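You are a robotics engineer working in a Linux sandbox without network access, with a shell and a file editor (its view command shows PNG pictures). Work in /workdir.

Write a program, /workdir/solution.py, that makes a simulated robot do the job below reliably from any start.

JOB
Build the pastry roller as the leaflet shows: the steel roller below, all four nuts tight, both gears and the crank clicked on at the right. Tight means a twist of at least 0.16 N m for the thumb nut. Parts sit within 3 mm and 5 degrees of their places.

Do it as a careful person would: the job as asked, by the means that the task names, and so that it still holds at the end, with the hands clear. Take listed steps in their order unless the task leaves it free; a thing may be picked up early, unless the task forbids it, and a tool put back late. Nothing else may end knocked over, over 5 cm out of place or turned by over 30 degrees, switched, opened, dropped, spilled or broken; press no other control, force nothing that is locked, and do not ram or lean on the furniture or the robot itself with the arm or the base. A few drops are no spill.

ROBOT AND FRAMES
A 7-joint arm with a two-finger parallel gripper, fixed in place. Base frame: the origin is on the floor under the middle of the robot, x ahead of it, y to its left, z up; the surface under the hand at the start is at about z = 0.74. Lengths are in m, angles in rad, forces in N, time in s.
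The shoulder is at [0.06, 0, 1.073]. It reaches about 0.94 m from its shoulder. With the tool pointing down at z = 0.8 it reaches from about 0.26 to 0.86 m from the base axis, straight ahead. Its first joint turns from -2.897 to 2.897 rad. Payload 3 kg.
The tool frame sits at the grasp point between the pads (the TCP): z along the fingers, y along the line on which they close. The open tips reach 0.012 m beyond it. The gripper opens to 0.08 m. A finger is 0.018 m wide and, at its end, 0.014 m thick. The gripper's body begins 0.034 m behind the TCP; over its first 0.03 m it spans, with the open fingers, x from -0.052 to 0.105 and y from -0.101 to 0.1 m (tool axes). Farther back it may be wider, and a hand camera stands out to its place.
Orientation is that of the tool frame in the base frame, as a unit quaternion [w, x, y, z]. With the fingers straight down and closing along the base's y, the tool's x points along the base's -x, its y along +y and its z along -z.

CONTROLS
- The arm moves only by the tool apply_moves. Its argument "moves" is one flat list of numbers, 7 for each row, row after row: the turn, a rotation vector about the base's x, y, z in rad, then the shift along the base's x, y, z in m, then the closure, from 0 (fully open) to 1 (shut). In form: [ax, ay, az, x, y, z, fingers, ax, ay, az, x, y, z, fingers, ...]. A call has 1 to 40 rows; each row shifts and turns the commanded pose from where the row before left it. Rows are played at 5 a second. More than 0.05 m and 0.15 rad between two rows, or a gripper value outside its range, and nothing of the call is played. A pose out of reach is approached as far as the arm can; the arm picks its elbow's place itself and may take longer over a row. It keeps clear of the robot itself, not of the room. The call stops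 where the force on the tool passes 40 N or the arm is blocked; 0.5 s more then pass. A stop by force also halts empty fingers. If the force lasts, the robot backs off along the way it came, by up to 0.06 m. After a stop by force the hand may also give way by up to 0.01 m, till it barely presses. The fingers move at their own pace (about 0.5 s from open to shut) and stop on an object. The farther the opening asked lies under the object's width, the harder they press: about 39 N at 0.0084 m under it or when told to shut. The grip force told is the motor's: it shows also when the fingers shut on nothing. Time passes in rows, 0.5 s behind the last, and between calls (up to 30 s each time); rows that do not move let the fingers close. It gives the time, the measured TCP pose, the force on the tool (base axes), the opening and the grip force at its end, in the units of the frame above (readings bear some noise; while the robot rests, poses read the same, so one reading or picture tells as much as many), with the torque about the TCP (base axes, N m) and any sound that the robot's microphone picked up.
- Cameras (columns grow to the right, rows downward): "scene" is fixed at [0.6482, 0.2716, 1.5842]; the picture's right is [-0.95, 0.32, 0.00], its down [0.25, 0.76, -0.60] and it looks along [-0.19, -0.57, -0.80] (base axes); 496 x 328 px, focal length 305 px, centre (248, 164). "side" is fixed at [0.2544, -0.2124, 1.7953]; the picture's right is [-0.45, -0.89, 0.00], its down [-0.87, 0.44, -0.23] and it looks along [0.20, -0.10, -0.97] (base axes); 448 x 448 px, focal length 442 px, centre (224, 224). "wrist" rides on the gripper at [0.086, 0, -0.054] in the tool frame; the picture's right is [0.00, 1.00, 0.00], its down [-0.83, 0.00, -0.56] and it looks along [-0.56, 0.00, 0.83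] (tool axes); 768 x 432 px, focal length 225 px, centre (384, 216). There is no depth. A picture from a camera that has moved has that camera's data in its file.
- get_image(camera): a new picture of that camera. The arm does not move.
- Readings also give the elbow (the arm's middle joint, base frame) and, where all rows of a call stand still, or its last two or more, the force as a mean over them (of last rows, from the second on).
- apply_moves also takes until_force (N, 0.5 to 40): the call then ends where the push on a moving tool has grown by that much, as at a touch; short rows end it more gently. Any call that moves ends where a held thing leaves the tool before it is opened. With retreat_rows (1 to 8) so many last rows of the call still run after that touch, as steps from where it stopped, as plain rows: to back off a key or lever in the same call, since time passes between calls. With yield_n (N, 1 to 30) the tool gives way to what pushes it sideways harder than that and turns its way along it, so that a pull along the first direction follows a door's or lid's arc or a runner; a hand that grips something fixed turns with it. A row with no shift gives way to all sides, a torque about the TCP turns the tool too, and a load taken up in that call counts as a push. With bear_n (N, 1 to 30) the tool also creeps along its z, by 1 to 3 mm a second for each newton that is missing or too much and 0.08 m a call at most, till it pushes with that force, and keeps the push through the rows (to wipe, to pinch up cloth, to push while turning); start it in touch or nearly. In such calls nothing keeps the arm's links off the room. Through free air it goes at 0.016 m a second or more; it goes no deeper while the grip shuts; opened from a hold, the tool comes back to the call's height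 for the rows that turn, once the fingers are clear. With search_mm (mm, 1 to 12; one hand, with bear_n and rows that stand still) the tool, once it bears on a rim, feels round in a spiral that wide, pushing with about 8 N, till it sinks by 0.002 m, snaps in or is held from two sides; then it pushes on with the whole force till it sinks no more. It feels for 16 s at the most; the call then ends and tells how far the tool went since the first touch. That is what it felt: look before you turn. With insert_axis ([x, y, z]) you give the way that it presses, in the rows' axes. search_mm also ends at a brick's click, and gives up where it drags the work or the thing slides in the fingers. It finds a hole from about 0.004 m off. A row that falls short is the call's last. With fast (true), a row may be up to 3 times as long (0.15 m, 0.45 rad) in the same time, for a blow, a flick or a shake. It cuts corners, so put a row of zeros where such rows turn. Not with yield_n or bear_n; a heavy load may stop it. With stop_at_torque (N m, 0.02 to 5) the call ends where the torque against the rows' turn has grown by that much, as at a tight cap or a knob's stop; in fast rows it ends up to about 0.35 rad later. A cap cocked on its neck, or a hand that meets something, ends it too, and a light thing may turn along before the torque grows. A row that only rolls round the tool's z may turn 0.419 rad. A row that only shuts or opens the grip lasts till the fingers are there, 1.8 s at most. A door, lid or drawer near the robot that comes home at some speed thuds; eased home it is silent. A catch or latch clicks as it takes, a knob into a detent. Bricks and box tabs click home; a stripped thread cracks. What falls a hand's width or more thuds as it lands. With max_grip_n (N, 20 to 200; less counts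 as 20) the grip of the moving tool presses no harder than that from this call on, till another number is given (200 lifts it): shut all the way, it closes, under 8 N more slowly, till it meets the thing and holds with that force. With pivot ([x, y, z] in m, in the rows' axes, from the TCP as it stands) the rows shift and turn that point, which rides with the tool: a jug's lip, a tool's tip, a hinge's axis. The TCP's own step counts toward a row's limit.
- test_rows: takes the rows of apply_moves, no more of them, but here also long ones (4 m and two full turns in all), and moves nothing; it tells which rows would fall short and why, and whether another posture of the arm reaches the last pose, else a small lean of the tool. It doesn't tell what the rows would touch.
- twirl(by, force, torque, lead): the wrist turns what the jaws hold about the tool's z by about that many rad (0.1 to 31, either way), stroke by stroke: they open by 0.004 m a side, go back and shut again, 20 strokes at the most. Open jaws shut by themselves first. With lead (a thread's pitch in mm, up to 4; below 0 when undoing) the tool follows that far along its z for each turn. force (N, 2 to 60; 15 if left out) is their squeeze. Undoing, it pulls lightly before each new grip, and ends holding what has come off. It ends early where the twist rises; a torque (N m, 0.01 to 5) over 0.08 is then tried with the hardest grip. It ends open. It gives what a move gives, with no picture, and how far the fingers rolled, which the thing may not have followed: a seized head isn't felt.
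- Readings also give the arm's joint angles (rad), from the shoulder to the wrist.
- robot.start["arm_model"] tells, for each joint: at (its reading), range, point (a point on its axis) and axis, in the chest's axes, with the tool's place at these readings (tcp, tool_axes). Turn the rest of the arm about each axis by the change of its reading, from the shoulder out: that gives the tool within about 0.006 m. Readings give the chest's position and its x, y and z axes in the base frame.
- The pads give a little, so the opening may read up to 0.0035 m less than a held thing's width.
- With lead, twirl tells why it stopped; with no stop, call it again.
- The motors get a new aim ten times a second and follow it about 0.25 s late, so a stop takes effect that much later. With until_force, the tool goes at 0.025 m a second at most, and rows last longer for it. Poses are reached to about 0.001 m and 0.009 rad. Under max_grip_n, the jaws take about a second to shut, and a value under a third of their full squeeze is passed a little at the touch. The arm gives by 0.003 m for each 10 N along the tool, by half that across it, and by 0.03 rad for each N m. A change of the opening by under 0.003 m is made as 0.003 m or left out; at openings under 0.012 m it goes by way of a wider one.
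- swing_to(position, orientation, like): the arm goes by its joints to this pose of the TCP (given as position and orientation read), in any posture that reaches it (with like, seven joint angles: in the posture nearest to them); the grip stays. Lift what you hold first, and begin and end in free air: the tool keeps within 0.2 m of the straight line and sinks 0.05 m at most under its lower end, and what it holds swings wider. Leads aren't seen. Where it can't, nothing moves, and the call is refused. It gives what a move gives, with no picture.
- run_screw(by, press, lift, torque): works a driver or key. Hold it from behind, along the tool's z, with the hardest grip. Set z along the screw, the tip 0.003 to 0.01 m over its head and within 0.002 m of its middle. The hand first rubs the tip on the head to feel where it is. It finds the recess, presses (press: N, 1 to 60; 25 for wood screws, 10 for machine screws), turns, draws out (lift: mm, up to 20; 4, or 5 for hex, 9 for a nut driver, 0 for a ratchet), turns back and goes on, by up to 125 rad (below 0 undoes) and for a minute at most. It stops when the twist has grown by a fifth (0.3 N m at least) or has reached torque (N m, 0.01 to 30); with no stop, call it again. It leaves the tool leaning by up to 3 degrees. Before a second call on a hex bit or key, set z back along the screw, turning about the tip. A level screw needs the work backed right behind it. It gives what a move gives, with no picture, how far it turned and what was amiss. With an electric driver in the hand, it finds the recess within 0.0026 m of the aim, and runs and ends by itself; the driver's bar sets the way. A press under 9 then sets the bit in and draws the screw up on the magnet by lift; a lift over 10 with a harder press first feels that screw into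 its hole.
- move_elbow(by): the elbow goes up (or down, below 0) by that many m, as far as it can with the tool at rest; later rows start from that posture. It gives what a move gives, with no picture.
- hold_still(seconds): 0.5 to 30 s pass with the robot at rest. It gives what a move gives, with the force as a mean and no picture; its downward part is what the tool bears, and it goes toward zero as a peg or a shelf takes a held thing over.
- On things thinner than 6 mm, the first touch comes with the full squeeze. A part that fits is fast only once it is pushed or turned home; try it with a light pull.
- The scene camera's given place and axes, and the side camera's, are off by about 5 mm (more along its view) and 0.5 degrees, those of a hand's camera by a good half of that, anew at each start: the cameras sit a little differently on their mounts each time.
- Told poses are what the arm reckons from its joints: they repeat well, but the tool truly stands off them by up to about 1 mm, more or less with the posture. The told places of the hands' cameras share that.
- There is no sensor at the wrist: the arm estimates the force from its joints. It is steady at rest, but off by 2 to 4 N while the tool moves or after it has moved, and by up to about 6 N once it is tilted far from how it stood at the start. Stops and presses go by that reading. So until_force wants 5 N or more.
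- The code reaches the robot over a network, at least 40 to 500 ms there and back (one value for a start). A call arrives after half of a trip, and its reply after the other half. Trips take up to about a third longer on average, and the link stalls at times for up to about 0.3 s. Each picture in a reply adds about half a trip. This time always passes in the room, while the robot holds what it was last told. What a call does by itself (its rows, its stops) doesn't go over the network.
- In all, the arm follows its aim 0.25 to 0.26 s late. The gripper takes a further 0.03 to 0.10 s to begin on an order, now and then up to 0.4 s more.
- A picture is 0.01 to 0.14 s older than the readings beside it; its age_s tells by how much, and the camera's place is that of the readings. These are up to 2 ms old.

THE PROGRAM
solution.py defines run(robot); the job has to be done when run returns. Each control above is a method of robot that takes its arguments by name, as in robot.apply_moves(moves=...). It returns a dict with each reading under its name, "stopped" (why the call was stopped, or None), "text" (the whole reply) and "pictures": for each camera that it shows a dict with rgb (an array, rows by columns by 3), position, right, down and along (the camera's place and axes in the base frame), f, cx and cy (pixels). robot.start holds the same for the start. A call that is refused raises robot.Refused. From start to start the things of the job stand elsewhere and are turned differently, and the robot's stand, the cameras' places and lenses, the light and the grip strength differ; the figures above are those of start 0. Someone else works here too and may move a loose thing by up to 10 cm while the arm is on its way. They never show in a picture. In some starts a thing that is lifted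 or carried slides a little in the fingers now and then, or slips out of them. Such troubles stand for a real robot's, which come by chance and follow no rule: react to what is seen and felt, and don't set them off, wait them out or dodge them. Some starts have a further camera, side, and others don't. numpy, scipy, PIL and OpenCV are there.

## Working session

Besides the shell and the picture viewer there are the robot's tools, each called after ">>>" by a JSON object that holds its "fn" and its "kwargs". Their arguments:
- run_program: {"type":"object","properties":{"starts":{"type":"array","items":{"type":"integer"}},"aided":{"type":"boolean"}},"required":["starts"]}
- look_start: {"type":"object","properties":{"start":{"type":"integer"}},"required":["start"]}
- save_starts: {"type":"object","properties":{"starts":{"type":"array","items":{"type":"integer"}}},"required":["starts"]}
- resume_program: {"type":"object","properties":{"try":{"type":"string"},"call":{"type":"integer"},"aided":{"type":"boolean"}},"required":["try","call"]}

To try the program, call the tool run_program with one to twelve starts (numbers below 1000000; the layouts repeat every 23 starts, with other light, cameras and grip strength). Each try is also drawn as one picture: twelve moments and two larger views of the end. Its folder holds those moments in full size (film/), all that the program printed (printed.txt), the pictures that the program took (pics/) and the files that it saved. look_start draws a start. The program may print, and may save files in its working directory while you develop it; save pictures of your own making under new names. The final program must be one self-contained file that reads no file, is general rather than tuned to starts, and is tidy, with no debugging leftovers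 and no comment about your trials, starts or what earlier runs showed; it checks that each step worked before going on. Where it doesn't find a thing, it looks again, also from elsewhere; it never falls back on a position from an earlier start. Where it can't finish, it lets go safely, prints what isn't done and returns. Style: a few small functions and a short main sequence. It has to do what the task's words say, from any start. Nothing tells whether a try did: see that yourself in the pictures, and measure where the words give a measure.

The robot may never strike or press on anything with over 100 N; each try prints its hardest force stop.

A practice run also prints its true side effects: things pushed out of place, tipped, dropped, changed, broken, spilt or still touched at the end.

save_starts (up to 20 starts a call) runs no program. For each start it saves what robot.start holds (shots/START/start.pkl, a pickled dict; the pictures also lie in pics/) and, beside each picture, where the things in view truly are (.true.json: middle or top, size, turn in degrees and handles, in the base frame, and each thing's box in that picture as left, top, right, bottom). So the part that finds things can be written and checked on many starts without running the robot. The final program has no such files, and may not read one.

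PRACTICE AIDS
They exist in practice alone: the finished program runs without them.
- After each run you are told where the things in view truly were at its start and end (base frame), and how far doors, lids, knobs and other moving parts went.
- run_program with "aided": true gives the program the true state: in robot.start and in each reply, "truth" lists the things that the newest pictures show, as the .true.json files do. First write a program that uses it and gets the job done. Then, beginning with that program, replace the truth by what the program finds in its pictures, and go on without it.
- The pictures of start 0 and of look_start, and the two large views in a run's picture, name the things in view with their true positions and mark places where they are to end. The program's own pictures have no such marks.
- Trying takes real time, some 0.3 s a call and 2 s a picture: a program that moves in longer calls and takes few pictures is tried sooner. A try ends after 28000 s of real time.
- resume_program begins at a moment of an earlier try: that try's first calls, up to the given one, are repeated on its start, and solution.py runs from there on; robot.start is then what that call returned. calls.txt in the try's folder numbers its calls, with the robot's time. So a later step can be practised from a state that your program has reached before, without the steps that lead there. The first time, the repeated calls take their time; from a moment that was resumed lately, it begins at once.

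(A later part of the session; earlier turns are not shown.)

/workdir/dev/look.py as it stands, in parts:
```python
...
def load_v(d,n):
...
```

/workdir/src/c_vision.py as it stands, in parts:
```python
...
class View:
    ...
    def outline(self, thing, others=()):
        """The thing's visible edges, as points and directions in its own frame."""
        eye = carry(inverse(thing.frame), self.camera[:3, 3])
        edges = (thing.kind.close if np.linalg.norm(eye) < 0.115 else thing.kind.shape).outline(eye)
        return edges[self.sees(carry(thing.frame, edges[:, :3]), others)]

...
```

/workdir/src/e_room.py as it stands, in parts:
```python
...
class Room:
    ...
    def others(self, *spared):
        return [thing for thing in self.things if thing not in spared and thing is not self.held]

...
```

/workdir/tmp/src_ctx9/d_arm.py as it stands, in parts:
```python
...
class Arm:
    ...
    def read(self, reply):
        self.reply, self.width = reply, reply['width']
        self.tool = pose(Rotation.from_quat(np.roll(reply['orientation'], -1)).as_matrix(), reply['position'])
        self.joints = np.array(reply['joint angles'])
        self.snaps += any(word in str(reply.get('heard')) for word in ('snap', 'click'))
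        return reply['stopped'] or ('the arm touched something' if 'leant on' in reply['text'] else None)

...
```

View /workdir/tmp/a.png

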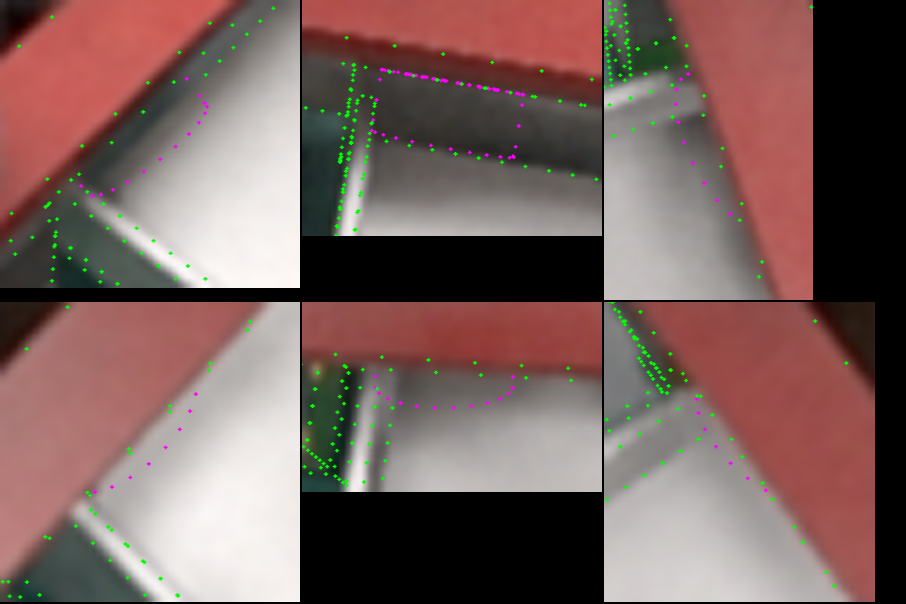

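```bash
cd /workdir; cut -c1-110 runs/041_start146/log.txt | sed -n '/^#1102/,/^#1142/p' | grep -vE 'base 0'; echo; cut -c1-110 runs/041_start149/log.txt | sed -n '/SEAT 16/,/SEAT 17/p' | grep -vE 'base 0' | awk '!/sight/ || NR<22' | head -44;  python3 dev/look.py 041_start146:147 041_start146:149 041_start146:150 041_start146:151 041_start146:152 041_start146:153
```

```text
#1102 TROUBLE the blue gear has moved [145]
#1115 plan blue gear True 2.8 [ -0. -160.  -0.  10.  0.  3.] 
#1119 relook 0.74 [-0. -0. -0.2 -0.4 0.1 -0.1] 
#1121 grip None -1.4 
#1123 sight 1.0 1.0 [ 0. -0.1 -0.  0.5 -0.2 0.3] [146]
#1128 sight 1.0 1.0 [-0. -0. 0. 0. -0. 0.] [147]
#1130 sight 0.94 0.94 [ 0. -0.1 -0. -0. -0.  0. ] [148]
#1132 sight 0.45 1.0 [-0.1 -2.7 0.3 -5.7 0.4 -1.5] [149]
#1134 sight 0.0 0.0 [-0. -0. 0. 0. -0. 0.] [150]
#1134 went -2.1 0.0 [2.5, -1.2, 0.1] 1 
#1136 sight 0.0 1.0 [ 0.1  2.8 -0.1 -17.2 -0.1  0.8] [151]
#1136 went -20.0 0.0 [2.3, -1.8, 0.7] 1 
#1138 sight 0.0 0.92 [ 0.2  6.7 -0.4 -20.2  0.3 10.2] [152]
#1138 went -20.9 0.0 [1.3, -0.5, -1.0] 1 
#1140 sight 0.19 0.78 [-0.3 5.  0.4 3.8 -0.3 7.4] [153]
#1140 went 1.6 0.0 [1.5, -0.5, -1.3] 1 
#1142 TROUBLE the blue gear does not sit well in the hand [154]

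#837 SEAT 16 blue gear cpu 251 wall 1217 rss 366 
#837 plan blue gear True 1.5 [ -0. -160.  -0.  10.  0.  3.] 
#842 relook 0.71 [-0. -0. -1.4 0.  0.5 0. ] 
#844 grip None -1.2 
#846 sight 1.0 1.0 [-0. -0. 0. -0. -0. -0.] [133]
#847 DROP blue gear 0.04 [ 353. -191. 137.] 0.0 
#848 TROUBLE the blue gear slipped out [134]
#873 spot blue gear 0.71 [ 45. -40. 77.] [ 0. -0. 1.] err 1 [135]
#873 plan blue gear True 1.5 [ -0. -160.  -0.  10.  0.  3.] 
#878 relook 0.72 [-0.  0. -0.3 -0.2 0.1 0. ] 
#880 grip None -1.6 
#882 sight 1.0 1.0 [ 0. -0.1 -0. -0. -0.1 -0. ] [136]
#886 sight 0.96 0.96 [-0. -0.2 0.  0.  0.  0. ] [137]
#888 sight 0.79 0.8 [-0. -0.1 0. -0.  0.  0. ] [138]
#890 sight 0.6 1.0 [-0. -2.5 0.1 -6.4 -0. -2. ] [139]
#892 sight 0.0 0.24 [-0. 0. 0. -0. -0. 0.] [140]
#892 went -2.4 0.0 [1.1, 0.2, 3.7] 1 
#894 sight 0.0 0.83 [ 0.  3.3 -0.1 -17.3 -0.  1.6] [141]
#894 went -19.2 0.0 [2.0, 0.2, 4.5] 1 
#896 sight 0.0 0.93 [ 0.3  5.3 -0.7 -17.3  0.9  7.7] [142]
#896 went -19.3 0.0 [1.2, 1.5, 1.0] 1 
#898 went -19.4 0.0 [0.6, -0.3, 1.1] 1 
#909 went -3.5 0.0 [-0.3, -0.1, 1.6] 1 
#911 went -3.0 0.0 [0.2, 0.6, 1.0] 1 
#913 went -3.1 0.0 [0.0, 0.6, 1.2] 1 
#915 went -4.9 0.0 [0.1, 0.5, 1.0] 1 
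#933 TROUBLE the blue gear does not go on [152]
#954 plan blue gear True 1.5 [ -0. -160.  -0.  10.  0.  3.] 
#958 relook 0.12 [ 0.  0.  1.4 -3.4 -3.2 0. ] 
#959 TROUBLE the blue gear is not as it was [154]
#984 spot blue gear 0.73 [ 43. -50. 76.] [0. 0. 1.] err 2 [155]
#997 spot blue gear 0.75 [ 43. -50. 76.] [ 0. -0. 1.] err 1 [156]
#997 plan blue gear True 1.5 [ -0. -160.  -0.  10.  0.  3.] 
#1001 relook 0.7 [ 0. -0.  0.1 -0.4 -0.3 -0. ] 
#1003 grip None -1.6 
#1015 went -0.2 0.0 [-0.5, -4.8, -0.6] 2 
#1018 inspect 0.59 [-0.  0.8 -0.1 0.5 0.4 -1.6] [162]
#1030 again 0.67 [-0. -0.  0.6 -0.4 -0.  0.5] [163]
#1030 TRUE [ 2.6 -0. -0.8] 
#1030 SEAT 17 crank cpu 273 wall 1372 rss 366 
```

View /workdir/tmp/a.png

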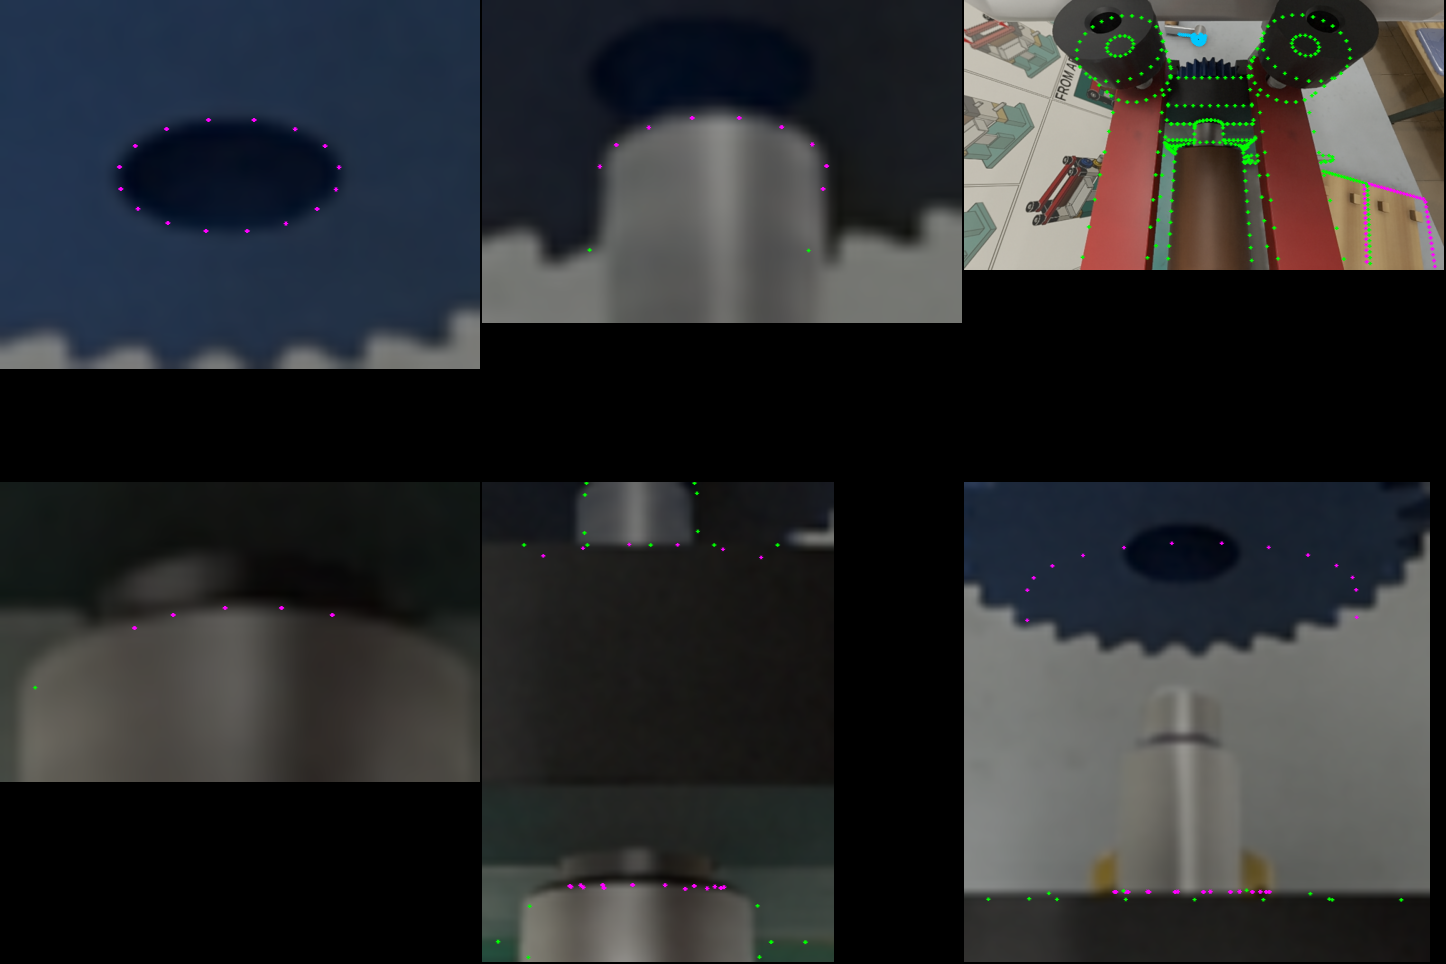

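```bash
cd /workdir; grep -A9 'def sight' tmp/src_ctx8/g_steps.py | tail -5; cat > tmp/t77.py <<'E'
exec(open('/workdir/dev/kit.py').read())
import re
for d in sorted(_g.glob('/workdir/runs/03[5-9]_*')+_g.glob('/workdir/runs/041_*')):
    try: L=open(d+'/log.txt').read().splitlines()
    except OSError: continue
    for i,l in enumerate(L):
        m=re.match(r'#(\d+) sight (\S+) (\S+) \[(.*)\] \[(\d+)\]',l)
        if not m: continue
        dl=np.array(m[4].split(),float); a,b=float(m[2]),float(m[3])
        if np.abs(dl[3:]).max()>2 or np.abs(dl[:3]).max()>4 or (b>a+0.25 and b>0.5):
            try: room,v,ex=load_v(d,int(m[5]))
            except Exception as e: print('ERR',d,e); continue
            th=room.held; nxt=[x for x in L[i+1:i+6] if 'sight' in x][:1]
            print(d.split('/')[-1][:3],d.split('start')[-1],m[5],th.kind.name[:8],a,b,dl.round().astype(int).tolist(),len(v.outline(th,room.others())),len(v.outline(th)),'next',nxt and nxt[0].split()[2:4])
E
OMP_NUM_THREADS=1 timeout 570 python3 tmp/t77.py 2>&1 | tail -70
```

```text
    other = refit(slid, view, IN_HAND, others, SLIDES, axes)
    if other > max(merit + 0.06, DOUBTFUL) and all(len(view.outline(one, others)) >= 48 for one in (thing, slid)):
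        thing.frame = slid.frame
    room.in_hand = inverse(view.tool) @ thing.frame
    note('sight', round(merit, 2), round(other, 2), rel(inverse(before), inverse(room.in_hand)).round(1), view=view)
041 141 106 thumb nu 0.45 0.79 [0, 0, 0, 0, 0, 0] 40 40 next []
041 141 112 thumb nu 0.43 0.69 [0, 0, 0, 0, 0, 0] 46 46 next ['0.49', '0.72']
041 141 117 yellow g 0.51 0.72 [0, 6, -1, -2, -1, 3] 87 87 next []
041 141 125 yellow g 0.58 0.78 [0, 4, 0, 0, 0, 0] 88 88 next ['0.48', '0.87']
041 141 126 yellow g 0.48 0.87 [0, -4, 0, 1, 0, 0] 48 88 next []
041 143 1 bottom b 0.19 0.9 [0, 0, 0, 0, 0, -4] 93 93 next ['0.86', '0.86']
041 143 7 bottom b 0.13 0.83 [0, 1, 0, 0, 0, -5] 104 104 next []
041 143 10 bottom b 0.31 0.96 [0, -4, 0, 1, 0, -6] 91 91 next ['0.87', '0.87']
041 143 64 bearing  0.19 0.96 [1, 0, 0, 1, 0, -4] 76 76 next ['0.93', '0.96']
041 143 128 cross ba 0.74 1.0 [0, 0, 0, 0, 0, 0] 27 27 next ['0.85', '1.0']
041 143 152 cross ba 0.7 1.0 [0, 0, 0, 0, 0, 0] 27 27 next ['0.85', '1.0']
041 144 15 bottom b 0.42 0.91 [0, 0, 0, 0, 0, -2] 93 93 next ['0.92', '0.92']
041 144 29 feed tab 0.28 0.63 [0, 0, 0, 0, 0, -4] 135 135 next ['0.69', '0.68']
041 144 44 bearing  0.45 0.79 [0, -6, 1, 2, 0, -8] 86 86 next ['0.88', '0.88']
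041 145 55 bearing  0.26 0.89 [0, 0, -1, -6, 0, 1] 88 88 next ['0.82', '0.71']
041 145 84 thumb nu 0.47 0.83 [0, 2, 0, 2, 0, -1] 40 40 next ['0.86', '0.86']
041 145 100 thumb nu 0.3 0.81 [0, -1, 0, -3, 0, 2] 30 30 next ['0.73', '0.81']
041 145 107 yellow g 0.51 0.7 [0, -8, 0, -3, 0, 2] 81 81 next []
041 145 111 yellow g 0.39 0.76 [0, -4, -1, -3, -1, 2] 84 84 next ['0.78', '0.76']
041 145 124 blue gea 0.0 0.83 [0, 22, 0, 0, 0, 4] 10 60 next []
041 146 40 double b 0.32 0.93 [0, -4, 0, -4, 0, 0] 100 100 next ['0.93', '0.95']
041 146 102 thumb nu 0.41 0.7 [0, 0, 0, 0, 0, 0] 46 46 next []
041 146 106 thumb nu 0.39 0.7 [0, 0, 0, 0, 0, 0] 43 43 next ['0.4', '0.71']
041 146 107 thumb nu 0.4 0.71 [0, 0, 0, 0, 0, 0] 43 43 next ['0.4', '0.7']
041 146 108 thumb nu 0.4 0.7 [0, 0, 0, 0, 0, 0] 43 43 next ['0.46', '0.68']
041 146 113 thumb nu 0.45 0.71 [0, 0, 0, 1, 0, 1] 46 46 next []
041 146 133 yellow g 0.47 0.6 [0, -7, 0, 1, 0, -1] 81 81 next ['0.56', '0.55']
041 146 143 blue gea 0.61 0.83 [0, -2, 0, -3, 0, 3] 48 48 next ['0.84', '0.87']
041 146 149 blue gea 0.45 1.0 [0, -3, 0, -6, 0, -2] 27 48 next ['0.0', '0.0']
041 146 151 blue gea 0.0 1.0 [0, 3, 0, -17, 0, 1] 15 54 next ['0.0', '0.92']
041 146 152 blue gea 0.0 0.92 [0, 7, 0, -20, 0, 10] 48 62 next ['0.19', '0.78']
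041 146 153 blue gea 0.19 0.78 [0, 5, 0, 4, 0, 7] 62 62 next []
041 146 159 blue gea 0.4 1.0 [0, -3, 0, -6, 0, -3] 27 48 next ['0.0', '1.0']
041 146 160 blue gea 0.0 1.0 [0, 2, 0, -18, 0, 0] 12 56 next ['0.0', '0.88']
041 146 161 blue gea 0.0 0.88 [0, 6, 0, -20, 0, 10] 48 62 next ['0.22', '0.82']
041 146 162 blue gea 0.22 0.82 [0, 4, 0, 4, 0, 2] 62 62 next ['0.17', '0.81']
041 146 163 blue gea 0.17 0.81 [0, 4, 0, 3, 0, 8] 62 62 next []
041 146 170 blue gea 0.0 0.5 [0, 21, 0, 0, 0, 4] 14 62 next []
041 146 172 crank 0.49 0.88 [-1, 0, -2, 0, -1, 1] 32 32 next ['0.84', '0.81']
041 148 7 bottom b 0.69 0.82 [0, 0, 0, 2, 0, 0] 95 95 next ['0.89', '0.89']
041 148 96 thumb nu 0.44 0.71 [0, 0, 0, 0, 0, 0] 40 40 next []
041 148 100 thumb nu 0.46 0.76 [0, 0, 0, 1, 0, 0] 40 40 next ['0.53', '0.78']
041 148 115 thumb nu 0.55 0.85 [0, 0, 0, 0, 0, 0] 35 36 next ['0.55', '0.76']
041 148 123 thumb nu 0.75 0.86 [0, -1, 0, -1, 0, 2] 72 72 next ['0.85', '0.76']
041 148 140 yellow g 0.47 0.87 [0, 3, 0, 0, 0, 2] 97 97 next []
041 148 144 yellow g 0.55 0.8 [0, 0, 0, -3, 0, 2] 86 86 next ['0.6', '0.68']
041 148 160 blue gea 0.57 1.0 [0, 0, 0, 0, 0, 0] 36 48 next ['0.0', '0.31']
041 149 28 feed tab 0.5 0.65 [0, -4, 0, 4, 0, -2] 264 264 next ['0.51', '0.63']
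041 149 29 feed tab 0.51 0.63 [0, 0, 0, 0, 0, -3] 267 267 next ['0.66', '0.66']
041 149 66 bearing  0.27 0.89 [0, -6, 0, 0, 0, -2] 78 78 next []
041 149 87 thumb nu 0.47 0.78 [0, 0, 0, 1, 0, 0] 46 46 next ['0.47', '0.75']
041 149 88 thumb nu 0.47 0.75 [0, 0, 0, 0, 0, 0] 46 46 next ['0.49', '0.75']
041 149 89 thumb nu 0.49 0.75 [0, 0, 0, 0, 0, 0] 46 46 next ['0.6', '0.77']
041 149 94 thumb nu 0.52 0.79 [0, 0, 0, 0, 0, 0] 46 46 next []
041 149 98 thumb nu 0.53 0.79 [0, 0, 0, 1, 0, 0] 43 43 next ['0.45', '0.73']
041 149 99 thumb nu 0.45 0.73 [0, 0, 0, 0, 0, 0] 43 43 next ['0.46', '0.78']
041 149 100 thumb nu 0.46 0.78 [0, 0, 0, 0, 0, 0] 43 43 next ['0.48', '0.79']
041 149 101 thumb nu 0.48 0.79 [0, 0, 0, 0, 0, 0] 43 43 next ['0.51', '0.67']
041 149 125 yellow g 0.65 0.74 [0, -6, 0, 0, 0, 0] 83 83 next ['0.61', '0.76']
041 149 126 yellow g 0.61 0.76 [0, 8, 0, 0, 0, 1] 86 86 next ['0.69', '0.71']
041 149 139 blue gea 0.6 1.0 [0, -2, 0, -6, 0, -2] 30 48 next ['0.0', '0.24']
041 149 141 blue gea 0.0 0.83 [0, 3, 0, -17, 0, 2] 18 56 next ['0.0', '0.93']
041 149 142 blue gea 0.0 0.93 [0, 5, -1, -17, 1, 8] 41 62 next ['0.07', '0.86']
041 149 143 blue gea 0.07 0.86 [0, 6, 0, -18, 0, 6] 80 88 next ['0.0', '0.51']
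041 149 144 blue gea 0.0 0.51 [0, -15, -1, -16, 1, -16] 88 88 next ['0.01', '0.2']
041 149 146 blue gea 0.11 0.6 [0, -10, 2, -8, -3, -14] 88 88 next ['0.37', '0.44']
041 149 147 blue gea 0.37 0.44 [0, 0, 0, -1, 0, 2] 66 88 next ['0.24', '0.53']
041 149 148 blue gea 0.24 0.53 [0, 0, 0, 0, 0, 0] 66 88 next ['0.31', '0.44']
041 149 150 blue gea 0.31 0.58 [0, -2, 0, -1, 0, -7] 48 88 next ['0.0', '0.0']
041 149 160 blue gea 0.72 1.0 [0, 0, 0, 0, 0, 0] 36 48 next ['0.0', '0.29']
```

```bash
cd /workdir && wc -l src/*.py && ls runs | tail -20 && cp -r src tmp/src_ctx10
```

```text
  190 src/a_geometry.py
  203 src/b_parts.py
  171 src/c_vision.py
  159 src/c_vision2.py
  145 src/d_arm.py
  152 src/e_room.py
  216 src/e_search.py
  276 src/f_plan.py
  352 src/g_steps.py
   26 src/h_main.py
 1890 total
039_start105
039_start106
039_start107
039_start94
040_start117
040_start119
040_start124
040_start127
040_start129
040_start130
040_start131
040_start133
041_start138
041_start141
041_start143
041_start144
041_start145
041_start146
041_start148
041_start149
```

```bash
cd /workdir && cat src/g_steps.py src/h_main.py
```

```text
# ---------------------------------------------------------------- taking and letting go

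SHOVES = either_way((0, 0, 0, 9, 0, 0), (0, 0, 0, 0, 9, 0), (0, 0, 12, 0, 0, 0))
SLIDES = either_way((0, 9, 0, 0, 0, 0), (0, 0, 0, 7, 0, 0), (0, 0, 0, 0, 0, 5), (0, 20, 0, 0, 0, 0), (0, 0, 0, 15, 0, 0))


def relook(room, thing):
    """Measures a loose thing anew from the hand's present place; gives the pose change that this makes."""
    view, others, before = room.look(), room.others(thing), thing.frame
    merit = refit(thing, view, ON_TABLE, others, SHOVES) * np.clip(2 * paint_share(thing, [view], others), 0.6, 1)
    if merit > DOUBTFUL and turn_about(thing, [view], others):
        raise Trouble(f'the {thing.kind.name} lies the other way round')
    thing.frame = min(thing.frame @ thing.kind.twins, key=lambda frame: apart(before, frame)[1])
    note('relook', round(merit, 2), rel(before, thing.frame).round(1))
    distance, angle = apart(before, thing.frame)
    moved = distance > 6 * MM or angle > 8
    if merit < (SURE if moved else DOUBTFUL):
        thing.frame = before
        if thing not in room.fresh:
            room.forget(thing)
            raise Trouble(f'the {thing.kind.name} is not as it was')
    elif moved:
        raise Trouble(f'the {thing.kind.name} has moved')
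    return thing.frame @ inverse(before)


def withdraw(room, distance=0.05):
    """Takes the open hand out by the first straight way that is clear, or else by the roomiest."""
    arm, cloud = room.arm, room.cloud()

    def roominess(way):
        poses = [shift(step * way) @ arm.tool for step in np.linspace(6 * MM, distance, 7)]
        reached = arm.model.solve(poses[-1], arm.joints) is not None
        return min(MARGIN, *(room.clearance(tool, arm.opening, cloud) for tool in poses)) - (not reached)

    back, inward = -arm.tool[:3, 2], unit((arm.model.shoulder - arm.tool[:3, 3]) * (1, 1, 0))
    way = max([back, Z, unit(back + Z), unit(back * (1, 1, 0)), unit(Z + inward)], key=roominess)
    arm.move(shift(distance * way) @ arm.aim, pace=0.015)


def sight(room):
    """Measures how the held thing sits in the fingers, believing in a slide only on good grounds; gives the picture."""
    view, thing = room.look(), room.held
    slid, others, axes = Thing(thing.kind, thing.frame), room.others(), view.tool[:3, :3]
    merit = fit(thing, [view], STEADY, others, (4, 3, 2, 1.5, 1.5), axes)
    other = refit(slid, view, IN_HAND, others, SLIDES, axes)
    shown, left = (len(view.outline(one, others)) for one in (thing, slid))
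    if other > max(merit + (0.06 if min(shown, left) >= 48 else 0.35), DOUBTFUL) and left >= min(48, 0.7 * shown):
        thing.frame = slid.frame
    _before = room.in_hand  # dev
    room.in_hand = inverse(view.tool) @ thing.frame
    note('sight', round(merit, 2), round(other, 2), rel(inverse(_before), inverse(room.in_hand)).round(1), view=view)
    return view


def pick(room, plan):
    """Takes a thing as planned and lifts it."""
    arm, thing, width = room.arm, plan.thing, plan.hold.width
    arm.opening = plan.pick.opening
    room.misses.append(plan.pick)
    room.travel(plan.pick.tool @ at(z=-50), plan.pick.tool)
    room.misses.pop()
    tool, room.fresh = relook(room, thing) @ plan.pick.tool, []
    stopped = arm.steer(tool, pace=0.01, until_force=12)
    if not stopped or apart(tool, arm.tool)[0] < 3 * MM:
        arm.jaws(*np.arange(arm.opening - 3 * MM, width - 3 * MM, -3 * MM), 0, 0)
    note('grip', stopped, round((arm.width - width) / MM, 1))
    if not width - 4.5 * MM < arm.width < width + 2 * MM or arm.width < 1.5 * MM:
        room.misses.append(plan.pick)
        arm.jaws(plan.pick.opening)
        room.forget(thing)
        raise Trouble(f'the grip on the {thing.kind.name} failed')
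    room.held, room.in_hand, room.grip, room.origin = thing, inverse(plan.hold.frame), width, (thing.frame, tool)
    room.misses = []
    if thing.kind is FEED:
        room.lost += [(kind, thing.heart) for kind in KIT if kind.holds and room.lacks(kind)]
    room.expect_free(arm.move(shift(0.045 * Z) @ arm.aim, pace=0.015))
    sight(room)


def let_go(room):
    room.held = None
    room.arm.jaws(room.grip + 2 * MM, room.grip + PLAY)
    withdraw(room)


def hover(room, goal):
    """Brings the held thing to where its way to the goal begins; gives the picture, its place and the stance."""
    hold = Hold(inverse(room.in_hand), room.grip, 0)
    stance = best_place(room, hold, goal._replace(margin=0.3 * MM), room.cloud())
    if stance.cost == np.inf:
        raise Trouble(f'the {room.held.kind.name} does not sit well in the hand')
    target = stance.tool @ room.in_hand
    room.travel(*(shift(-back * goal.way) @ stance.tool for back in (goal.lead, stance.short)))
    return sight(room), target, stance.short


def put_down(room, goal):
    """Sets the held thing down at a resting place."""
    thing, (_, target, short) = room.held, hover(room, goal)
    room.arm.steer(shift((short or -2 * MM) * Z) @ target @ inverse(room.in_hand), pace=0.005, until_force=8)
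    room.expect_held()
    thing.frame = target
    let_go(room)


def shove(room, plan):
    """Pushes a thing along with the shut fingers; it has to be looked for again after that."""
    arm, thing = room.arm, plan.thing
    arm.opening = 3 * MM
    room.travel(at(z=50) @ plan.pick.tool, plan.place.tool)
    if not arm.steer(plan.pick.tool, pace=0.005, until_force=8):
        arm.move(plan.place.tool, pace=0.005, until_force=15)
    note('shoved', (arm.tool - plan.place.tool)[:3, 3] / MM, arm.reply['force'], arm.reply['stopped'])
    thing.frame = shift((arm.tool - plan.pick.tool)[:3, 3] * (1, 1, 0)) @ thing.frame
    room.forget(thing)
    withdraw(room)


# ---------------------------------------------------------------- fitting

HOME, TWIST = 1.9 * MM, 0.25
TWIRLING = holds((0, 0, 5.5), 28, Y, -Z, (0, 2, -2, 4, -4))


def track_base(room, views):
    """Follows the base through small shifts; tells whether the pictures show it about where it was."""
    others = [thing for thing in room.things if thing is not room.base]
    steady, shifted = Thing(room.base.kind, room.base.frame), Thing(room.base.kind, room.base.frame)
    merit = fit(steady, views, (0.05, 0.05, 0.2, 1.5, 1.5, 0.5), others, (4, 3, 2, 1.5, 1.5))
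    other = fit(shifted, views, (0.1, 0.1, 5, 5, 5, 0.5), others, (16, 12, 8, 6, 4, 3, 2, 1.5, 1.5))
    note('base', round(merit, 2), round(other, 2), rel(room.base.frame, steady.frame).round(1)[2:], rel(room.base.frame, shifted.frame).round(1)[2:])
    if max(merit, other) > DOUBTFUL:
        room.move_base(shifted.frame if other > merit + 0.05 else steady.frame)
    return max(merit, other) > DOUBTFUL


def view_base(room, point):
    """Pictures of a point of the base from three sides, which also settle where the base stands now."""
    views, kind = looks(room, point, ((-60, 55), (0, 50), (60, 55)), 0.2), room.base.kind
    if not track_base(room, views):
        wide = looks(room, room.base.heart + 0.05 * Z, ((-50, 60), (0, 56), (50, 60)), 0.32)
        places = [(view, room.on_table(room.base.heart), 0.15) for view in wide]
        for merit, base in candidates(kind, kind.rests, places, wide, [])[:1]:
            note('base found', round(merit, 2), rel(room.base.frame, base.frame).round(1))
            room.move_base(base.frame if merit > DOUBTFUL else room.base.frame)
    return views


def lacking(room, thing, seat):
    """How far a thing stands before its seat, along the way in."""
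    return (inverse(room.base.frame) @ thing.frame - seat.frame)[:3, 3] @ -seat.way


def insert(room, seat):
    """Lines the held part up with its guide by sight and pushes it along; tells whether it went."""
    arm, thing, goal, snaps = room.arm, room.held, goal_at(room, seat), room.arm.snaps
    view, target, short = hover(room, goal)
    target, must_click = inverse(room.base.frame) @ target, seat.kind in CLICKING and not short
    if not track_base(room, [view]):
        view_base(room, room.base.heart + 0.08 * Z)
        return False

    def tool_at(back):
        return room.base.frame @ shift(-back * seat.way) @ target @ inverse(room.in_hand)

    for back in (14 * MM, 4 * MM):
        room.expect_free(arm.steer(tool_at(seat.entry + back), pace=0.01))
        sight(room)
    arm.steer(tool_at(short or -3 * MM), pace=0.005, until_force=seat.push)
    for attempt in range(4):
        room.expect_held()
        sight(room)
        note('went', round(lacking(room, thing, seat) / MM, 1), round(short / MM, 1), arm.reply['force'], arm.snaps)
        enough = seat.leeway + (max(short, seat.slide) if attempt else short)
        if arm.snaps > snaps if must_click else lacking(room, thing, seat) < enough:
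            return True
        if attempt == 0 and lacking(room, thing, seat) > seat.entry - 6 * MM:
            arm.move(rest=3, bear_n=10, search_mm=4, insert_axis=goal.way.tolist())
            room.expect_held()
        if attempt < 3 and np.array(arm.reply['force']) @ -goal.way < 15:
            rest = lacking(room, Thing(thing.kind, arm.tool @ room.in_hand), seat) - (short or -3 * MM)
            arm.move(shift(rest * goal.way) @ arm.aim, pace=0.004, until_force=seat.push)
    arm.move(shift((lacking(room, thing, seat) - goal.lead) * goal.way) @ arm.aim, pace=0.01)
    room.expect_held()
    return False


def deliver(room, seat):
    thing, snaps = room.held, room.arm.snaps
    if not any(insert(room, seat) for _ in range(3)):
        raise Trouble(f'the {thing.kind.name} does not go on')
    thing.seat, thing.fast = seat, room.arm.snaps > snaps
    let_go(room)


def match_on_guide(room, seat, views):
    """The part on the guide of a seat that best explains the pictures, as (merit, thing)."""
    others = [thing for thing in room.others() if thing.seat is not seat]
    backs = np.arange(0, seat.entry + 2 * MM, 3 * MM if len(seat.kind.fits) == 1 else 8 * MM)
    things = [Thing(seat.kind, room.base.frame @ shift(-back * seat.way) @ seat.frame @ spin)
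              for back in backs for spin in seat.kind.fits]
    return max(((settle(thing, views, others, (2,) * 6) - 0.04 * (lacking(room, thing, seat) > HOME), thing)
                for thing in things), key=score)


def inspect(room, seat):
    """Finds how far the part on a seat's guide is from home, looking from more sides if it seems not to be."""
    views = [room.look()]
    merit, seen = match_on_guide(room, seat, views)
    note('inspect', round(merit, 2), rel(room.base.frame @ seat.frame, seen.frame).round(1), view=views[0], things=[seen])
    if merit < SURE or lacking(room, seen, seat) > HOME * (1 + (seat.kind in CLICKING)):
        views = view_base(room, seen.heart)
        merit, seen = match_on_guide(room, seat, views)
        note('again', round(merit, 2), rel(room.base.frame @ seat.frame, seen.frame).round(1), view=views[-1], things=[seen])
    turn_about(seen, views, [thing for thing in room.others() if thing.seat is not seat])
    return seen if merit > FAIR else None


def press_home(room, thing):
    """Pushes a part along its guide with the fingertips."""
    arm, goal, cloud = room.arm, goal_at(room, thing.seat), room.cloud(thing)
    goal, snaps = goal._replace(lead=lacking(room, thing, thing.seat) + 15 * MM), arm.snaps
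    goal = goal._replace(slide=0 if thing.kind in CLICKING else goal.lead - 18 * MM)
    stance = min((best_place(room, push, goal, cloud) for push in thing.kind.pushes), key=score, default=Stance(np.inf))
    if stance.cost < np.inf:
        arm.opening = stance.opening
        start, end = (shift(-back * goal.way) @ stance.tool for back in (goal.lead, stance.short or -4 * MM))
        room.travel(start, end)
        arm.move(end, pace=0.004, until_force=16)
        note('pressed', round(stance.cost, 1), bool(arm.reply['stopped']), arm.reply['force'], arm.snaps, view=True)
        thing.fast = thing.fast or arm.snaps > snaps
        arm.move(start, pace=0.01)


def tighten(room, nut):
    """Runs a nut down its post till the twist is reached."""
    arm, height = room.arm, lacking(room, nut, nut.seat)
    leaning = (best_place(room, hold, goal_at(room, nut.seat), room.cloud(nut)) for hold in TWIRLING)
    stance = next((stance for stance in leaning if stance.cost < np.inf), None)
    if not stance:
        raise Hopeless('the thumb nut is out of reach')
    arm.opening = stance.opening
    room.travel(shift((height + 0.03) * Z) @ stance.tool, stance.tool)
    for _ in range(6):
        room.expect_free(arm.steer(shift(height * Z) @ stance.tool, pace=0.01))
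        stopped = arm.act('twirl', by=15, lead=PITCH, torque=TWIST)
        height = max(height - arm.reply['fingers rolled'] / (2 * np.pi) * PITCH * MM, 0)
        note('twirl', stopped, arm.reply['fingers rolled'], round(height / MM, 1), round((arm.tool - stance.tool)[2, 3] / MM, 1))
        if stopped:
            nut.fast = 'torque asked for' in stopped
            break
    withdraw(room)


def secure(room, seat):
    """Checks the part on a seat; tells whether it is home and fast, and otherwise works on it."""
    thing, seen = room.seated(seat), inspect(room, seat)
    if not seen or lacking(room, seen, seat) > seat.entry - 3 * MM:
        room.forget(thing)
        raise Trouble(f'the {seat.kind.name} is not on its guide')
    thing.frame = seen.frame
    if min(apart(thing.frame, frame)[1] for frame in goal_at(room, seat).frames) > 90:
        thing.seat, room.fresh = None, [thing]
        raise Trouble(f'the {seat.kind.name} is the wrong way round')
    if seat.kind in CLICKING and thing.fast:
        return True
    if lacking(room, thing, seat) < HOME and (thing.fast or seat.kind not in (NUT, *CLICKING)):
        return True
    if seat.kind is NUT:
        tighten(room, thing)
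    elif seat.kind.pushes:
        press_home(room, thing)
    else:
        thing.seat, room.fresh = None, [thing]
    return False


def put_back(room):
    """Sets the held thing down where it came from, or else at a resting place, or else just as it was taken."""
    thing, hold, cloud = room.held, Hold(inverse(room.in_hand), room.grip, 0), room.cloud()
    for frame in [room.origin[0], *resting_places(room, thing)]:
        goal = Goal(frame @ thing.kind.twins)
        if best_place(room, hold, goal, cloud).cost < np.inf:
            return put_down(room, goal)
    room.travel(shift(0.06 * Z) @ room.origin[1], room.origin[1])
    room.arm.steer(room.origin[1], pace=0.005, until_force=8)
    room.forget(thing)
    let_go(room)


def recover(room, seat):
    """After a trouble: measures the base anew, frees the hand, and notices a part that fell onto its guide."""
    if not room.held and room.clearance(room.arm.tool, room.arm.opening, room.cloud()) < 20 * MM:
        withdraw(room)
    views = view_base(room, carry(room.base.frame, seat.frame[:3, 3]))
    if room.held:
        put_back(room)
    elif room.lacks(seat.kind) and not room.seated(seat):
        merit, seen = match_on_guide(room, seat, views)
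        if merit > FAIR and lacking(room, seen, seat) < seat.entry - 3 * MM:
            seen.seat = seat
            room.things.append(seen)


def fetch(room, seat):
    """Moves one part: to the seat if that can be, else so as to prepare that."""
    lost, room.lost = room.lost, []
    for kind, point in lost:
        if room.lacks(kind):
            find_near(room, kind, point)
    if not room.loose(seat.kind):
        find(room, seat.kind)
    plan = plan_step(room, seat)
    if not plan:
        for thing in room.loose(seat.kind):
            room.spurned.append(thing.heart)
            room.forget(thing)
        room.misses = []
        raise Trouble(f'the {seat.kind.name} cannot be gripped')
    if not plan.hold:
        return shove(room, plan)
    note('plan', plan.thing.kind.name, bool(plan.goal.seat), round(plan.cost, 1), rel(np.eye(4), plan.hold.frame).round(0))
    pick(room, plan)
    if plan.goal.seat:
        deliver(room, seat)
    else:
        put_down(room, plan.goal)


def fill(room, seat):
    """Gets a part into a seat, starting over from what can be seen whenever a step goes wrong."""
    troubles, troubled = collections.Counter(), False
    for _ in range(40):
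        try:
            if troubled:
                recover(room, seat)
                troubled = False
            elif not room.seated(seat):
                fetch(room, seat)
            elif secure(room, seat):
                return room.merge(room.seated(seat))
        except Trouble as trouble:
            print(f'{seat.kind.name}: {trouble}')
            note('TROUBLE', str(trouble), view=True)
            troubles[str(trouble)] += 1
            if troubles[str(trouble)] > 5 or isinstance(trouble, Hopeless):
                raise
            troubled = True
    raise Trouble(f'the {seat.kind.name} is not fitted')


# ---------------------------------------------------------------- the job

def stand_clear(room):
    """Sets down whatever is held and takes the hand up, away from the work."""
    for _ in range(3):
        with contextlib.suppress(Trouble):
            if room.held:
                put_back(room)
            top = room.climb(room.arm.joints, room.table + 0.3, room.cloud())
            if top is not None:
                room.arm.move(room.arm.model.forward(top)[0])
            return


def run(robot):
    room = Room(robot)
    try:
        survey(room)
        for seat in SEATS:
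            fill(room, seat)
        print('The pastry roller is built.')
    except Trouble as trouble:
        print(f'Stopped because {trouble}. Not fitted:', ', '.join(seat.kind.name for seat in SEATS[len(room.built):]))
    stand_clear(room)
```

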